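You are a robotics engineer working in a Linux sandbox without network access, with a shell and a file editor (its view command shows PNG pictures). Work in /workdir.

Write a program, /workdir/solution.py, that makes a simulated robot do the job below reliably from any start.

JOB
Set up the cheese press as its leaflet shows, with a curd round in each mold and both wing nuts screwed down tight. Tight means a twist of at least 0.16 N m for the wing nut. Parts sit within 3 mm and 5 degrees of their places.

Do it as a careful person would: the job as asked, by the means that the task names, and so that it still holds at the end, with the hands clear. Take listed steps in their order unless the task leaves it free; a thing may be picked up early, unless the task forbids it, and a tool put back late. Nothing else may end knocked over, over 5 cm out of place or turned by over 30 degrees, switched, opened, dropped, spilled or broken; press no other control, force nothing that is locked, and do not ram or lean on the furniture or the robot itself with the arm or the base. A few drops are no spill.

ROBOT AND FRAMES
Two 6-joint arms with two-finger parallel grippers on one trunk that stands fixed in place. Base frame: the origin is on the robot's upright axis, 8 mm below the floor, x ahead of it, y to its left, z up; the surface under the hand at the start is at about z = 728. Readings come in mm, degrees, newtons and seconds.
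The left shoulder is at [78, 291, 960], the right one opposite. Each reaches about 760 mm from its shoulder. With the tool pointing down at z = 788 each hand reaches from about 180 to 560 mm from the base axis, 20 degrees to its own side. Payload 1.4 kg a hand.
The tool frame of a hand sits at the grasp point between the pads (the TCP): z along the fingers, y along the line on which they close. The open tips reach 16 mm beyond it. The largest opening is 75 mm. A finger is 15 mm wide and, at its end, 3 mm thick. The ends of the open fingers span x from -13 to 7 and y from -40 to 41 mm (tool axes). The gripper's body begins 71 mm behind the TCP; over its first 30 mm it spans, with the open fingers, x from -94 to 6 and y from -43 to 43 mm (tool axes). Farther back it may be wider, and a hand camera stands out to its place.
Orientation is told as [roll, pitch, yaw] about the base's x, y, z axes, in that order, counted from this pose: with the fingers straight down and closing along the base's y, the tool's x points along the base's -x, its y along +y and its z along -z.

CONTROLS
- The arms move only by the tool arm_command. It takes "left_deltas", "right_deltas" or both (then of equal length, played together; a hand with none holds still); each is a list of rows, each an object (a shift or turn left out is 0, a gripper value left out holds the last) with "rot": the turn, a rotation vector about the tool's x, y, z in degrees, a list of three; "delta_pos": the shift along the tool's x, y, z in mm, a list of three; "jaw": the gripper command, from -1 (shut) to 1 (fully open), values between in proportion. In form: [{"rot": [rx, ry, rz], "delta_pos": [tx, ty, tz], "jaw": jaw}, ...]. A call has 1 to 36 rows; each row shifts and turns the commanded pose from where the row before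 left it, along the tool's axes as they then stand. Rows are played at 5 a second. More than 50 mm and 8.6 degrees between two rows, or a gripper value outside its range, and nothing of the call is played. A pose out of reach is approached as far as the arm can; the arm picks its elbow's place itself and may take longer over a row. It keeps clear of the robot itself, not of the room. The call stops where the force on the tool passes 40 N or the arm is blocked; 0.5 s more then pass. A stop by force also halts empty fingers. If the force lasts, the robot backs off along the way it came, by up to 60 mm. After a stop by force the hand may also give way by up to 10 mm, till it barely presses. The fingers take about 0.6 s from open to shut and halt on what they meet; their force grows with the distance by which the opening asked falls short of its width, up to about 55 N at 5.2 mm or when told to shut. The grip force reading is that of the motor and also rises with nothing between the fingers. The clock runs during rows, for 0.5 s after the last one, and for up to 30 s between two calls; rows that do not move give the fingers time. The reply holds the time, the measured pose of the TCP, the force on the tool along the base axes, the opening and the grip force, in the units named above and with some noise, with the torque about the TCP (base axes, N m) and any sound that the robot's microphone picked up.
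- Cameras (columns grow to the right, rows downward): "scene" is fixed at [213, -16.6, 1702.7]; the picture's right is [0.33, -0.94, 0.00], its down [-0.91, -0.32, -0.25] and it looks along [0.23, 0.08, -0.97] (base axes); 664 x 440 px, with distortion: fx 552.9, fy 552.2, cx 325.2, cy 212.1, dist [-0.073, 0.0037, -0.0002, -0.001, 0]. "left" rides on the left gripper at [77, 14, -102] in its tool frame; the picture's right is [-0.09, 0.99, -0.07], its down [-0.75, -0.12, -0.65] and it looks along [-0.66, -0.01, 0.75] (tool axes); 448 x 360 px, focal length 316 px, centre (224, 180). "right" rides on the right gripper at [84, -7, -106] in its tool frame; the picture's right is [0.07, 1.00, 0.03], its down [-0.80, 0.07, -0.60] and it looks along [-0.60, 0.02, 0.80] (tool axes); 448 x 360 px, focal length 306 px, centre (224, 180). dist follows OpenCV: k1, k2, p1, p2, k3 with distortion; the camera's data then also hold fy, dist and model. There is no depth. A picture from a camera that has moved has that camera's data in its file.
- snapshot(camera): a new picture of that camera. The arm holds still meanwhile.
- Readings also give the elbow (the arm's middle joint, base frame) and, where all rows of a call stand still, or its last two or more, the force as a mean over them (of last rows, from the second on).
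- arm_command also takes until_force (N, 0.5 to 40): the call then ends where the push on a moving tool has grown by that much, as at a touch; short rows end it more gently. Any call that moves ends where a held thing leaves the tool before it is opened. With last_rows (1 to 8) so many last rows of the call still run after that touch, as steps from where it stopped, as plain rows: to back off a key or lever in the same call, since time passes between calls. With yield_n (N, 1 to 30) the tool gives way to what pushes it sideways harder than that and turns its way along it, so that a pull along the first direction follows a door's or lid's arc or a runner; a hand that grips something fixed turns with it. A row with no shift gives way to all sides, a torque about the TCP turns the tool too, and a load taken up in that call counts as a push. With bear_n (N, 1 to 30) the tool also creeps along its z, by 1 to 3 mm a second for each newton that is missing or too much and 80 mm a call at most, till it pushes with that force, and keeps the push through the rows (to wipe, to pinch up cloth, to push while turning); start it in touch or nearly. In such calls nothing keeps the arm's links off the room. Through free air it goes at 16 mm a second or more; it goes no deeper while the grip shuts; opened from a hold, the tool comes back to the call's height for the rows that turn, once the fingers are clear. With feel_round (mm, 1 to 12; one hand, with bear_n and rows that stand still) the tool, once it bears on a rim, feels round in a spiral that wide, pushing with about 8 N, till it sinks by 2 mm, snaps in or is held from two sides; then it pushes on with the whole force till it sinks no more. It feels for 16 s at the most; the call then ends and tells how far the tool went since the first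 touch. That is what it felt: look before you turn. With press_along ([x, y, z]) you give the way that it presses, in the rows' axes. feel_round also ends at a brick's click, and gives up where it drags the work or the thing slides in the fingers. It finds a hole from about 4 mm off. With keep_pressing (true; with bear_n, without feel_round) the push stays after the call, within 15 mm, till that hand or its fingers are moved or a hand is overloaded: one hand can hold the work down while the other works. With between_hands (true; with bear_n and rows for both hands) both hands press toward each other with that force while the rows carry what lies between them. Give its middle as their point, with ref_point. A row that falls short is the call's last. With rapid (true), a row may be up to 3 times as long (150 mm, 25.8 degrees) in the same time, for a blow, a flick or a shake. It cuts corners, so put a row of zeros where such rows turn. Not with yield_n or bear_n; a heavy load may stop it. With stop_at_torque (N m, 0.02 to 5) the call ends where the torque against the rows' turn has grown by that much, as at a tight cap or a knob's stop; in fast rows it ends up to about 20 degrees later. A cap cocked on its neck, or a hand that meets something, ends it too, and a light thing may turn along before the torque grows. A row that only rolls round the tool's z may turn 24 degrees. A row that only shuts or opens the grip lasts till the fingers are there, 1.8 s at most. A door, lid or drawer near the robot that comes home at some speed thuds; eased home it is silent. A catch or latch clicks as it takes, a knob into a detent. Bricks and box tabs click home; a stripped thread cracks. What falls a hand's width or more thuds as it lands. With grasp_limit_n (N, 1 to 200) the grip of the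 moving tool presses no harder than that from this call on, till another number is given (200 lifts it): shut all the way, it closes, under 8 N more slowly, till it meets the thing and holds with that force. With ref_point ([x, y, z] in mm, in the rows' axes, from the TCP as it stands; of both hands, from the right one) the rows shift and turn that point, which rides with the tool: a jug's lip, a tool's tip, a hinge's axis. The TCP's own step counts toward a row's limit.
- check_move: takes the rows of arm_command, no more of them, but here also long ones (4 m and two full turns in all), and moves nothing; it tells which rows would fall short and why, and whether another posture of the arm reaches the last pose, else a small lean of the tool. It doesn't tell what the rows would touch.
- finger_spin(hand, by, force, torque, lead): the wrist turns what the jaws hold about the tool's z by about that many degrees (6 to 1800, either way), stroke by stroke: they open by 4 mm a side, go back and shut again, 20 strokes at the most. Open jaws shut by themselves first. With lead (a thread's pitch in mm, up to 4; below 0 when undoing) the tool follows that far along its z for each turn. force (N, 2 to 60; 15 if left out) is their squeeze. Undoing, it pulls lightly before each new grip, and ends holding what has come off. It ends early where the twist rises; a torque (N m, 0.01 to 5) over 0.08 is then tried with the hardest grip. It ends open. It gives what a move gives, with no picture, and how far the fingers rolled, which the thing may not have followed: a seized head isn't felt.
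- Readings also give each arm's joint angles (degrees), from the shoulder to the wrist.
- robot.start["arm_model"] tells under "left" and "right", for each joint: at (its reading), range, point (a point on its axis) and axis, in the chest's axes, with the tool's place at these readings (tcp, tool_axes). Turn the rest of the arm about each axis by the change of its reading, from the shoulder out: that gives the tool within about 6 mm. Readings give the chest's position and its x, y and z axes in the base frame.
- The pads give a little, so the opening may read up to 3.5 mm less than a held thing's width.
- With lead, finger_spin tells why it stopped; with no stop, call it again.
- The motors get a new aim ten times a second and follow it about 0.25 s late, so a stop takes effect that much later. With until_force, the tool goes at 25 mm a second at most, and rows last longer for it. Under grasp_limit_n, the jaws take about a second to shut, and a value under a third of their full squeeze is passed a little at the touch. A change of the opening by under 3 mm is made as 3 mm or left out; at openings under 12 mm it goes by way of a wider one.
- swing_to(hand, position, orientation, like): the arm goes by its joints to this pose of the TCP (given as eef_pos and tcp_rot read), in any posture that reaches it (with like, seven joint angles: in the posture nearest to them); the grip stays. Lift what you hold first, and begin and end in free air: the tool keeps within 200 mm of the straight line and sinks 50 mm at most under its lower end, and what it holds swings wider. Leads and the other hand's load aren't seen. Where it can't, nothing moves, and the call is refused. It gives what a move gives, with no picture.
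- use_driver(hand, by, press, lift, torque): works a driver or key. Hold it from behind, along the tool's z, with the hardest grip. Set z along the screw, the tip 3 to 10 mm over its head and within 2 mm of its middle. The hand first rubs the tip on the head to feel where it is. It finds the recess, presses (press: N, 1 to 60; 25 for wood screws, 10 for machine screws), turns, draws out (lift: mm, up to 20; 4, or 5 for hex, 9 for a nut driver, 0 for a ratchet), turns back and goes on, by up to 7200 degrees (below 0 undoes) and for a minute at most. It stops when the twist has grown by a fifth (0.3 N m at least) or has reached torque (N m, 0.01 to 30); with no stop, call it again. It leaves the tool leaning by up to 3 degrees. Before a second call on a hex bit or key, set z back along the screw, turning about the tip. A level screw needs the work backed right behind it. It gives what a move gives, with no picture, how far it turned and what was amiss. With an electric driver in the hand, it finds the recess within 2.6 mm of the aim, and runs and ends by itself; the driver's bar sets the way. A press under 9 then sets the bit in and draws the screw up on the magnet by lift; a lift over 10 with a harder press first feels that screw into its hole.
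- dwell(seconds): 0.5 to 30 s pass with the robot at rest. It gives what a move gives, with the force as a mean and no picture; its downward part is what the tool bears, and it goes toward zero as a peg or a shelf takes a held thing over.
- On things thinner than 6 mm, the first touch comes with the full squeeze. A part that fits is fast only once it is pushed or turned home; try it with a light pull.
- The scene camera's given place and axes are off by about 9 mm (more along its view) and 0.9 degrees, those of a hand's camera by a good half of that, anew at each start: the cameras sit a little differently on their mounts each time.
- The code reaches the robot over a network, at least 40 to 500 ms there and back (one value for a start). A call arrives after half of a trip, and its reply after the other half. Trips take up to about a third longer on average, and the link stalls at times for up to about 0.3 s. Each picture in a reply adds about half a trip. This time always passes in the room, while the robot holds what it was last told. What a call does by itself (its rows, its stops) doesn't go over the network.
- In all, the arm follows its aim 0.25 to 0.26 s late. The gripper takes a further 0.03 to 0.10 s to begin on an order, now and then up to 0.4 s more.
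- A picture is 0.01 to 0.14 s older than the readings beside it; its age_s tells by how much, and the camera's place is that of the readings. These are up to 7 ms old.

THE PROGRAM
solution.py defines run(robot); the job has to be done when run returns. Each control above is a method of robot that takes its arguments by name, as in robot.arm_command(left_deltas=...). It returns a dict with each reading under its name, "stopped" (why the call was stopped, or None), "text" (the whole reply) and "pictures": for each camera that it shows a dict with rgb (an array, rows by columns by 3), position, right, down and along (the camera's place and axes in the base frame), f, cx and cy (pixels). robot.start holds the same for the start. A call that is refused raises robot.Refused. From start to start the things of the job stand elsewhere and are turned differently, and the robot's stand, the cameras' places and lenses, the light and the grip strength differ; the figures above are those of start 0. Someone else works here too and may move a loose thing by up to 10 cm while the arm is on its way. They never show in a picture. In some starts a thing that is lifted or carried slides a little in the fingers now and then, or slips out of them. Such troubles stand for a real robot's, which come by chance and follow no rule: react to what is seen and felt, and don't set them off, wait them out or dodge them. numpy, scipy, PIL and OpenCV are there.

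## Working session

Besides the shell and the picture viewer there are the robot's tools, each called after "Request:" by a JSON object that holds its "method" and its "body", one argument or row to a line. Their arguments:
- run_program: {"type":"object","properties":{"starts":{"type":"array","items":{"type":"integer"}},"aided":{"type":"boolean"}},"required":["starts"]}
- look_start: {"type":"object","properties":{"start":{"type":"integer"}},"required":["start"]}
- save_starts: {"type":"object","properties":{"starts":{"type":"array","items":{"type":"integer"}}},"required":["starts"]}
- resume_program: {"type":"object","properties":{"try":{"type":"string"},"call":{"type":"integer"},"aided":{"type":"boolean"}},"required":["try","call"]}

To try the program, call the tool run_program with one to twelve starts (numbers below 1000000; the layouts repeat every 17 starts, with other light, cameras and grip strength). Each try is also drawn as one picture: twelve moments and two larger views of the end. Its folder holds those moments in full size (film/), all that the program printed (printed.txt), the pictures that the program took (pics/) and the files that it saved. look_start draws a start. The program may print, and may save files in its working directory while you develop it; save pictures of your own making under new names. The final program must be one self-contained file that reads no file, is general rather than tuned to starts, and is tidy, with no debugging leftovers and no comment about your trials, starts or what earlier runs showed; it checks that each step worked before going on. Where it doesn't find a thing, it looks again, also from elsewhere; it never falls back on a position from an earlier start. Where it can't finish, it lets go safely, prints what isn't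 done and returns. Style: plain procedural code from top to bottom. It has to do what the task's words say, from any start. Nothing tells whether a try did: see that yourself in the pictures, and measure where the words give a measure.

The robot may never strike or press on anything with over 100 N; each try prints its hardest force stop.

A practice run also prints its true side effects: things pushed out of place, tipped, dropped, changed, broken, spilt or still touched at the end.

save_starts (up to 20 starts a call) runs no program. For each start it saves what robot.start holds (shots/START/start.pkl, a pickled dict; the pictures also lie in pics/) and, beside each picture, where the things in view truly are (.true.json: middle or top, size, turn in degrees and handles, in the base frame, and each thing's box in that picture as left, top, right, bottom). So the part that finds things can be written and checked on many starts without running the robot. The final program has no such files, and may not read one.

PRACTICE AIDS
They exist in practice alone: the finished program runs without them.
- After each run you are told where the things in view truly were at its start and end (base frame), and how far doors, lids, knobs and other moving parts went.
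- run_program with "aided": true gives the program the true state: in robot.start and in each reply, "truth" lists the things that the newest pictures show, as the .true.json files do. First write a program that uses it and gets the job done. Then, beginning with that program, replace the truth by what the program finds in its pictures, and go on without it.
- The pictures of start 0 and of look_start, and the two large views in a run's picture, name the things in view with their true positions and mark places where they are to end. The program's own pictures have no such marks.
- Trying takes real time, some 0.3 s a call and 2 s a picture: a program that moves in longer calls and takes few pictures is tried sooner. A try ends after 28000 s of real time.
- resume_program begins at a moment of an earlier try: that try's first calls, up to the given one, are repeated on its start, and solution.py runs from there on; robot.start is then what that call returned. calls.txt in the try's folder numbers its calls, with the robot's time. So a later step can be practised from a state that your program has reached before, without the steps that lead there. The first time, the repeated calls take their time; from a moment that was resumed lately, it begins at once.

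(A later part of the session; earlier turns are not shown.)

Request:
{"method": "run_program", "body": {
  "starts": [226,227,228,229,230,231]
}}

```text
start 226: the program ran to its end; ended at 1606 s after 946 calls; force stops 0; side effects: none; picture: runs/050_start226/film.png
truly, at the start (base frame, mm): press base middle [629.0, 26.0, 824.0], turned -171.0 degrees; drip pan middle [435.0, -60.0, 751.0], turned -92.0 degrees; pressure bar middle [383.0, -29.0, 749.0], turned 88.0 degrees; curd round middle [497.0, 137.0, 758.0], turned -93.0 degrees; cheese mold middle [613.0, -85.0, 769.0], turned -87.0 degrees; wooden follower middle [484.0, 220.0, 760.0], turned -36.0 degrees; blue spring middle [354.0, 210.0, 753.0], turned -28.0 degrees; thick washer middle [420.0, 165.0, 745.0], turned -162.0 degrees; curd round middle [561.0, -248.0, 758.0], turned 158.0 degrees; cheese mold middle [640.0, -241.0, 769.0], turned -2.0 degrees; wooden follower middle [536.0, -121.0, 760.0], turned -75.0 degrees; blue spring middle [379.0, -152.0, 753.0], turned 149.0 degrees; thick washer middle [394.0, -204.0, 745.0], turned -40.0 degrees; wing nut middle [301.0, 183.0, 736.0], turned -26.0 degrees; wing nut middle [423.0, -240.0, 750.0], turned 118.0 degrees; blue work board middle [494.0, -19.0, 734.0], turned -88.0 degrees
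truly, at the end (base frame, mm): press base middle [385.0, 20.0, 825.0], turned -101.0 degrees; drip pan middle [384.0, 20.0, 777.0], turned 79.0 degrees; pressure bar middle [384.0, 20.0, 859.0], turned 79.0 degrees; cheese mold middle [390.0, 53.0, 799.0], turned -54.0 degrees; wooden follower middle [390.0, 54.0, 830.0], turned -59.0 degrees; blue spring middle [400.0, 103.0, 880.0], turned 54.0 degrees; thick washer middle [400.0, 102.0, 896.0], turned -91.0 degrees; cheese mold middle [378.0, -12.0, 799.0], turned -69.0 degrees; wooden follower middle [377.0, -12.0, 830.0], turned 122.0 degrees; blue spring middle [370.0, -61.0, 880.0], turned -87.0 degrees; thick washer middle [369.0, -62.0, 896.0], turned -83.0 degrees; wing nut middle [369.0, -62.0, 911.0], turned 48.0 degrees; wing nut middle [400.0, 102.0, 911.0], turned 148.0 degrees; folded red t-shirt middle [414.0, 380.0, 759.0], turned -87.0 degrees; folded yellow t-shirt middle [412.0, 383.0, 738.0], turned -90.0 degrees; napkin middle [414.0, -404.0, 748.0], its own corners [[488.0, -343.0, 734.0], [335.0, -331.0, 733.0], [370.0, -476.0, 733.0], [498.0, -484.0, 745.0]], 25% lying open
truly, parts that move: door lever turns from 0 (shut) to 40 (open) degrees: -0 at the start, -0 to -0 on the way, -0 at the end
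The press is set up and both wing nuts are tight.

start 227: the program ran to its end; ended at 2077 s after 1178 calls; force stops 0; side effects: none; picture: runs/050_start227/film.png
truly, at the start (base frame, mm): press base middle [570.0, -97.0, 819.0], turned -176.0 degrees; drip pan middle [364.0, -27.0, 744.0], turned 79.0 degrees; pressure bar middle [242.0, -35.0, 742.0], turned -85.0 degrees; curd round middle [620.0, 33.0, 743.0], turned -90.0 degrees; cheese mold middle [511.0, 101.0, 762.0], turned 1.0 degrees; wooden follower middle [221.0, 142.0, 747.0], turned -85.0 degrees; blue spring middle [410.0, 87.0, 746.0], turned 112.0 degrees; thick washer middle [368.0, 191.0, 737.0], turned -75.0 degrees; curd round middle [211.0, -182.0, 745.0], turned 84.0 degrees; cheese mold middle [515.0, -237.0, 762.0], turned 138.0 degrees; wooden follower middle [378.0, -229.0, 754.0], turned 109.0 degrees; blue spring middle [307.0, -166.0, 746.0], turned 0.0 degrees; thick washer middle [316.0, -231.0, 737.0], turned 56.0 degrees; wing nut middle [445.0, 20.0, 741.0], turned -94.0 degrees; wing nut middle [305.0, -284.0, 743.0], turned -107.0 degrees; blue work board middle [404.0, -38.0, 727.0], turned -93.0 degrees
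truly, at the end (base frame, mm): press base middle [343.0, 4.0, 821.0], turned 82.0 degrees; drip pan middle [343.0, 4.0, 771.0], turned 82.0 degrees; pressure bar middle [343.0, 5.0, 856.0], turned -98.0 degrees; cheese mold middle [347.0, 38.0, 794.0], turned -64.0 degrees; wooden follower middle [348.0, 38.0, 826.0], turned 179.0 degrees; blue spring middle [357.0, 90.0, 878.0], turned 52.0 degrees; thick washer middle [356.0, 90.0, 895.0], turned -92.0 degrees; cheese mold middle [337.0, -30.0, 794.0], turned -126.0 degrees; wooden follower middle [337.0, -30.0, 826.0], turned 130.0 degrees; blue spring middle [332.0, -80.0, 878.0], turned -51.0 degrees; thick washer middle [331.0, -81.0, 895.0], turned 32.0 degrees; wing nut middle [356.0, 90.0, 910.0], turned -132.0 degrees; wing nut middle [331.0, -82.0, 910.0], turned -104.0 degrees; napkin middle [294.0, -416.0, 739.0], its own corners [[391.0, -343.0, 746.0], [214.0, -350.0, 725.0], [240.0, -466.0, 725.0], [382.0, -461.0, 740.0]], 26% lying open; folded red t-shirt middle [356.0, 367.0, 751.0], turned -91.0 degrees; bread basket middle [297.0, -416.0, 737.0], turned -93.0 degrees
truly, parts that move: door lever turns from 0 (shut) to 40 (open) degrees: -0 at the start, -0 to -0 on the way, -0 at the end
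Mishap: matmul: Input operand 1 has a mismatch in its core dimension 0, with gufunc signature (n?,k),(k,m?)->(n?,m?) (size 3 is different from 0).
Mishap: matmul: Input operand 1 has a mismatch in its core dimension 0, with gufunc signature (n?,k),(k,m?)->(n?,m?) (size 3 is different from 0).
The press is set up and both wing nuts are tight.

start 228: the program ran to its end; ended at 2172 s after 1363 calls; force stops 0; side effects: none; picture: runs/050_start228/film.png
truly, at the start (base frame, mm): press base middle [603.0, -11.0, 829.0], turned -80.0 degrees; drip pan middle [438.0, 14.0, 752.0], turned -87.0 degrees; pressure bar middle [363.0, -8.0, 750.0], turned 92.0 degrees; curd round middle [722.0, 63.0, 752.0], turned -82.0 degrees; cheese mold middle [523.0, 133.0, 770.0], turned 24.0 degrees; wooden follower middle [533.0, 246.0, 762.0], turned -1.0 degrees; blue spring middle [449.0, 129.0, 754.0], turned -60.0 degrees; thick washer middle [467.0, 238.0, 745.0], turned -139.0 degrees; curd round middle [556.0, -232.0, 760.0], turned -165.0 degrees; cheese mold middle [659.0, -230.0, 770.0], turned -165.0 degrees; wooden follower middle [417.0, -187.0, 762.0], turned -54.0 degrees; blue spring middle [368.0, -178.0, 754.0], turned -41.0 degrees; thick washer middle [374.0, -222.0, 745.0], turned 87.0 degrees; wing nut middle [375.0, 211.0, 749.0], turned 124.0 degrees; wing nut middle [396.0, -274.0, 751.0], turned 137.0 degrees; folded red t-shirt middle [416.0, 396.0, 760.0], turned -87.0 degrees
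truly, at the end (base frame, mm): press base middle [362.0, -4.0, 829.0], turned -89.0 degrees; drip pan middle [362.0, -4.0, 779.0], turned -90.0 degrees; pressure bar middle [362.0, -3.0, 864.0], turned 91.0 degrees; cheese mold middle [361.0, 29.0, 802.0], turned 82.0 degrees; wooden follower middle [361.0, 29.0, 834.0], turned 15.0 degrees; blue spring middle [361.0, 83.0, 885.0], turned -150.0 degrees; thick washer middle [361.0, 83.0, 903.0], turned -123.0 degrees; cheese mold middle [361.0, -39.0, 802.0], turned 134.0 degrees; wooden follower middle [361.0, -41.0, 834.0], turned -25.0 degrees; blue spring middle [364.0, -90.0, 885.0], turned 96.0 degrees; thick washer middle [364.0, -90.0, 903.0], turned 109.0 degrees; wing nut middle [363.0, -90.0, 918.0], turned 116.0 degrees; wing nut middle [361.0, 83.0, 918.0], turned 39.0 degrees; door lever middle [-42.0, 577.0, 1029.0], turned to -0.0 degrees (shut 0.0, open 40.0); pepper shaker middle [334.0, -530.0, 756.0], turned 135.0 degrees; folded red t-shirt middle [416.0, 396.0, 760.0], turned -86.0 degrees
truly, parts that move: door lever turns from 0 (shut) to 40 (open) degrees: -0 at the start, -0 to -0 on the way, -0 at the end
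Mishap: the bar does not go into its place.
The press is set up and both wing nuts are tight.

start 229: the program ran to its end; ended at 2757 s after 1596 calls; force stops 0; side effects: none; picture: runs/050_start229/film.png
truly, at the start (base frame, mm): press base middle [536.0, -27.0, 820.0], turned -107.0 degrees; drip pan middle [396.0, -33.0, 743.0], turned -98.0 degrees; pressure bar middle [297.0, -18.0, 741.0], turned 90.0 degrees; curd round middle [485.0, -245.0, 751.0], turned 45.0 degrees; cheese mold middle [559.0, 173.0, 762.0], turned -12.0 degrees; wooden follower middle [384.0, 110.0, 753.0], turned 99.0 degrees; blue spring middle [424.0, 259.0, 745.0], turned 107.0 degrees; thick washer middle [235.0, 257.0, 726.0], turned 74.0 degrees; curd round middle [363.0, -261.0, 751.0], turned 90.0 degrees; cheese mold middle [599.0, -220.0, 756.0], turned -147.0 degrees; wooden follower middle [378.0, 203.0, 753.0], turned -111.0 degrees; blue spring middle [307.0, -174.0, 745.0], turned 148.0 degrees; thick washer middle [297.0, -206.0, 737.0], turned -135.0 degrees; wing nut middle [304.0, 111.0, 741.0], turned -97.0 degrees; wing nut middle [306.0, -262.0, 743.0], turned -124.0 degrees; blue work board middle [414.0, -10.0, 727.0], turned -92.0 degrees
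truly, at the end (base frame, mm): press base middle [389.0, -9.0, 820.0], turned -91.0 degrees; drip pan middle [388.0, -10.0, 771.0], turned -91.0 degrees; pressure bar middle [389.0, -9.0, 855.0], turned 89.0 degrees; cheese mold middle [388.0, 25.0, 793.0], turned 47.0 degrees; wooden follower middle [389.0, 25.0, 826.0], turned 79.0 degrees; blue spring middle [390.0, 76.0, 877.0], turned 80.0 degrees; thick washer middle [390.0, 77.0, 894.0], turned -53.0 degrees; cheese mold middle [387.0, -43.0, 793.0], turned 135.0 degrees; wooden follower middle [387.0, -42.0, 826.0], turned -64.0 degrees; blue spring middle [388.0, -96.0, 877.0], turned -36.0 degrees; thick washer middle [387.0, -95.0, 894.0], turned -92.0 degrees; wing nut middle [391.0, 77.0, 909.0], turned -26.0 degrees; wing nut middle [386.0, -95.0, 909.0], turned -171.0 degrees; napkin middle [309.0, -391.0, 740.0], its own corners [[379.0, -314.0, 744.0], [229.0, -307.0, 726.0], [259.0, -445.0, 726.0], [397.0, -456.0, 741.0]], 25% lying open; folded red t-shirt middle [362.0, 394.0, 752.0], turned -91.0 degrees; bread basket middle [311.0, -389.0, 738.0], turned -92.0 degrees
Mishap: the bar slipped out of the fingers.
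Mishap: the left arm was stopped: stopped in row 12 (left hand): the held thing left the tool; the commanded pose is now the measured one.
Mishap: the washer slipped out of the fingers.
Mishap: the washer does not go into its place.
Mishap: the nut slid in the fingers.
The press is set up and both wing nuts are tight.

start 230: the program ran to its end; ended at 2757 s after 1537 calls; force stops 0; side effects: none; picture: runs/050_start230/film.png
truly, at the start (base frame, mm): press base middle [648.0, -155.0, 812.0], turned 9.0 degrees; drip pan middle [453.0, -111.0, 735.0], turned 86.0 degrees; pressure bar middle [361.0, -85.0, 733.0], turned 74.0 degrees; curd round middle [560.0, -325.0, 743.0], turned -79.0 degrees; cheese mold middle [614.0, 108.0, 754.0], turned -143.0 degrees; wooden follower middle [321.0, 148.0, 740.0], turned -86.0 degrees; blue spring middle [503.0, 101.0, 737.0], turned -110.0 degrees; thick washer middle [402.0, 79.0, 729.0], turned 26.0 degrees; curd round middle [405.0, 146.0, 743.0], turned 33.0 degrees; cheese mold middle [649.0, -337.0, 754.0], turned 101.0 degrees; wooden follower middle [420.0, -236.0, 745.0], turned -38.0 degrees; blue spring middle [338.0, -256.0, 737.0], turned 98.0 degrees; thick washer middle [375.0, -295.0, 729.0], turned 71.0 degrees; wing nut middle [675.0, 16.0, 733.0], turned -76.0 degrees; wing nut middle [371.0, -327.0, 733.0], turned 3.0 degrees; folded red t-shirt middle [458.0, 297.0, 744.0], turned -92.0 degrees
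truly, at the end (base frame, mm): press base middle [381.0, -12.0, 813.0], turned 90.0 degrees; drip pan middle [381.0, -11.0, 763.0], turned 90.0 degrees; pressure bar middle [382.0, -13.0, 848.0], turned 90.0 degrees; cheese mold middle [382.0, 23.0, 786.0], turned -143.0 degrees; wooden follower middle [381.0, 24.0, 818.0], turned -84.0 degrees; blue spring middle [382.0, 74.0, 870.0], turned -165.0 degrees; thick washer middle [381.0, 75.0, 887.0], turned -154.0 degrees; cheese mold middle [382.0, -46.0, 786.0], turned 32.0 degrees; wooden follower middle [381.0, -45.0, 818.0], turned -10.0 degrees; blue spring middle [381.0, -99.0, 870.0], turned 113.0 degrees; thick washer middle [382.0, -98.0, 887.0], turned 98.0 degrees; wing nut middle [381.0, 75.0, 902.0], turned -121.0 degrees; wing nut middle [373.0, -329.0, 733.0], turned 1.0 degrees; door lever middle [20.0, 523.0, 1013.0], turned to -0.0 degrees (shut 0.0, open 40.0); napkin middle [384.0, -485.0, 731.0], its own corners [[470.0, -423.0, 747.0], [304.0, -417.0, 717.0], [316.0, -548.0, 717.0], [468.0, -557.0, 717.0]], 26% lying open; bread basket middle [384.0, -485.0, 730.0], turned -94.0 degrees
truly, parts that move: door lever turns from 0 (shut) to 40 (open) degrees: -0 at the start, -0 to -0 on the way, -0 at the end
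Mishap: the left camera cannot look there.
Mishap: no hand gets at a nut.
Mishap: the nut is not on its rod.
Mishap: the nut is not on its rod.
Mishap: the nut is not on its rod.
Mishap: the nut is not on its rod.
Mishap: the nut is not on its rod.
Mishap: the nut is not on its rod.
Mishap: the nut is not on its rod.
Mishap: the nut is not on its rod.
Not done: the right nut

start 231: the program ran to its end; ended at 2366 s after 1326 calls; force stops 0; side effects: none; picture: runs/050_start231/film.png
truly, at the start (base frame, mm): press base middle [653.0, -53.0, 820.0], turned -125.0 degrees; drip pan middle [470.0, -94.0, 743.0], turned 81.0 degrees; pressure bar middle [376.0, -90.0, 741.0], turned 91.0 degrees; curd round middle [578.0, -363.0, 751.0], turned 49.0 degrees; cheese mold middle [658.0, 112.0, 762.0], turned 34.0 degrees; wooden follower middle [573.0, 136.0, 753.0], turned 157.0 degrees; blue spring middle [539.0, -182.0, 745.0], turned 125.0 degrees; thick washer middle [451.0, 76.0, 737.0], turned 102.0 degrees; curd round middle [322.0, -162.0, 738.0], turned 102.0 degrees; cheese mold middle [663.0, -267.0, 762.0], turned 156.0 degrees; wooden follower middle [520.0, 171.0, 753.0], turned -145.0 degrees; blue spring middle [369.0, -225.0, 745.0], turned 140.0 degrees; thick washer middle [374.0, -269.0, 737.0], turned 95.0 degrees; wing nut middle [455.0, 146.0, 741.0], turned -134.0 degrees; wing nut middle [363.0, -342.0, 741.0], turned 160.0 degrees; folded red t-shirt middle [452.0, 323.0, 751.0], turned -90.0 degrees
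truly, at the end (base frame, mm): press base middle [405.0, -10.0, 820.0], turned -96.0 degrees; drip pan middle [404.0, -9.0, 770.0], turned 84.0 degrees; pressure bar middle [404.0, -10.0, 854.0], turned 85.0 degrees; cheese mold middle [407.0, 25.0, 793.0], turned -62.0 degrees; wooden follower middle [401.0, -42.0, 825.0], turned -28.0 degrees; blue spring middle [413.0, 74.0, 876.0], turned 148.0 degrees; thick washer middle [413.0, 76.0, 893.0], turned 121.0 degrees; cheese mold middle [400.0, -43.0, 793.0], turned 93.0 degrees; wooden follower middle [407.0, 26.0, 825.0], turned -161.0 degrees; blue spring middle [396.0, -96.0, 876.0], turned 131.0 degrees; thick washer middle [397.0, -95.0, 893.0], turned -169.0 degrees; wing nut middle [397.0, -95.0, 908.0], turned 40.0 degrees; wing nut middle [413.0, 76.0, 908.0], turned 145.0 degrees; door lever middle [4.0, 529.0, 1020.0], turned to -0.0 degrees (shut 0.0, open 40.0); napkin middle [409.0, -462.0, 738.0], its own corners [[501.0, -381.0, 725.0], [339.0, -392.0, 724.0], [351.0, -532.0, 724.0], [500.0, -545.0, 731.0]], 26% lying open; folded red t-shirt middle [452.0, 323.0, 751.0], turned -90.0 degrees
truly, parts that move: door lever turns from 0 (shut) to 40 (open) degrees: -0 at the start, -0 to -0 on the way, -0 at the end
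Mishap: the mold slid in the fingers.
The press is set up and both wing nuts are tight.
```

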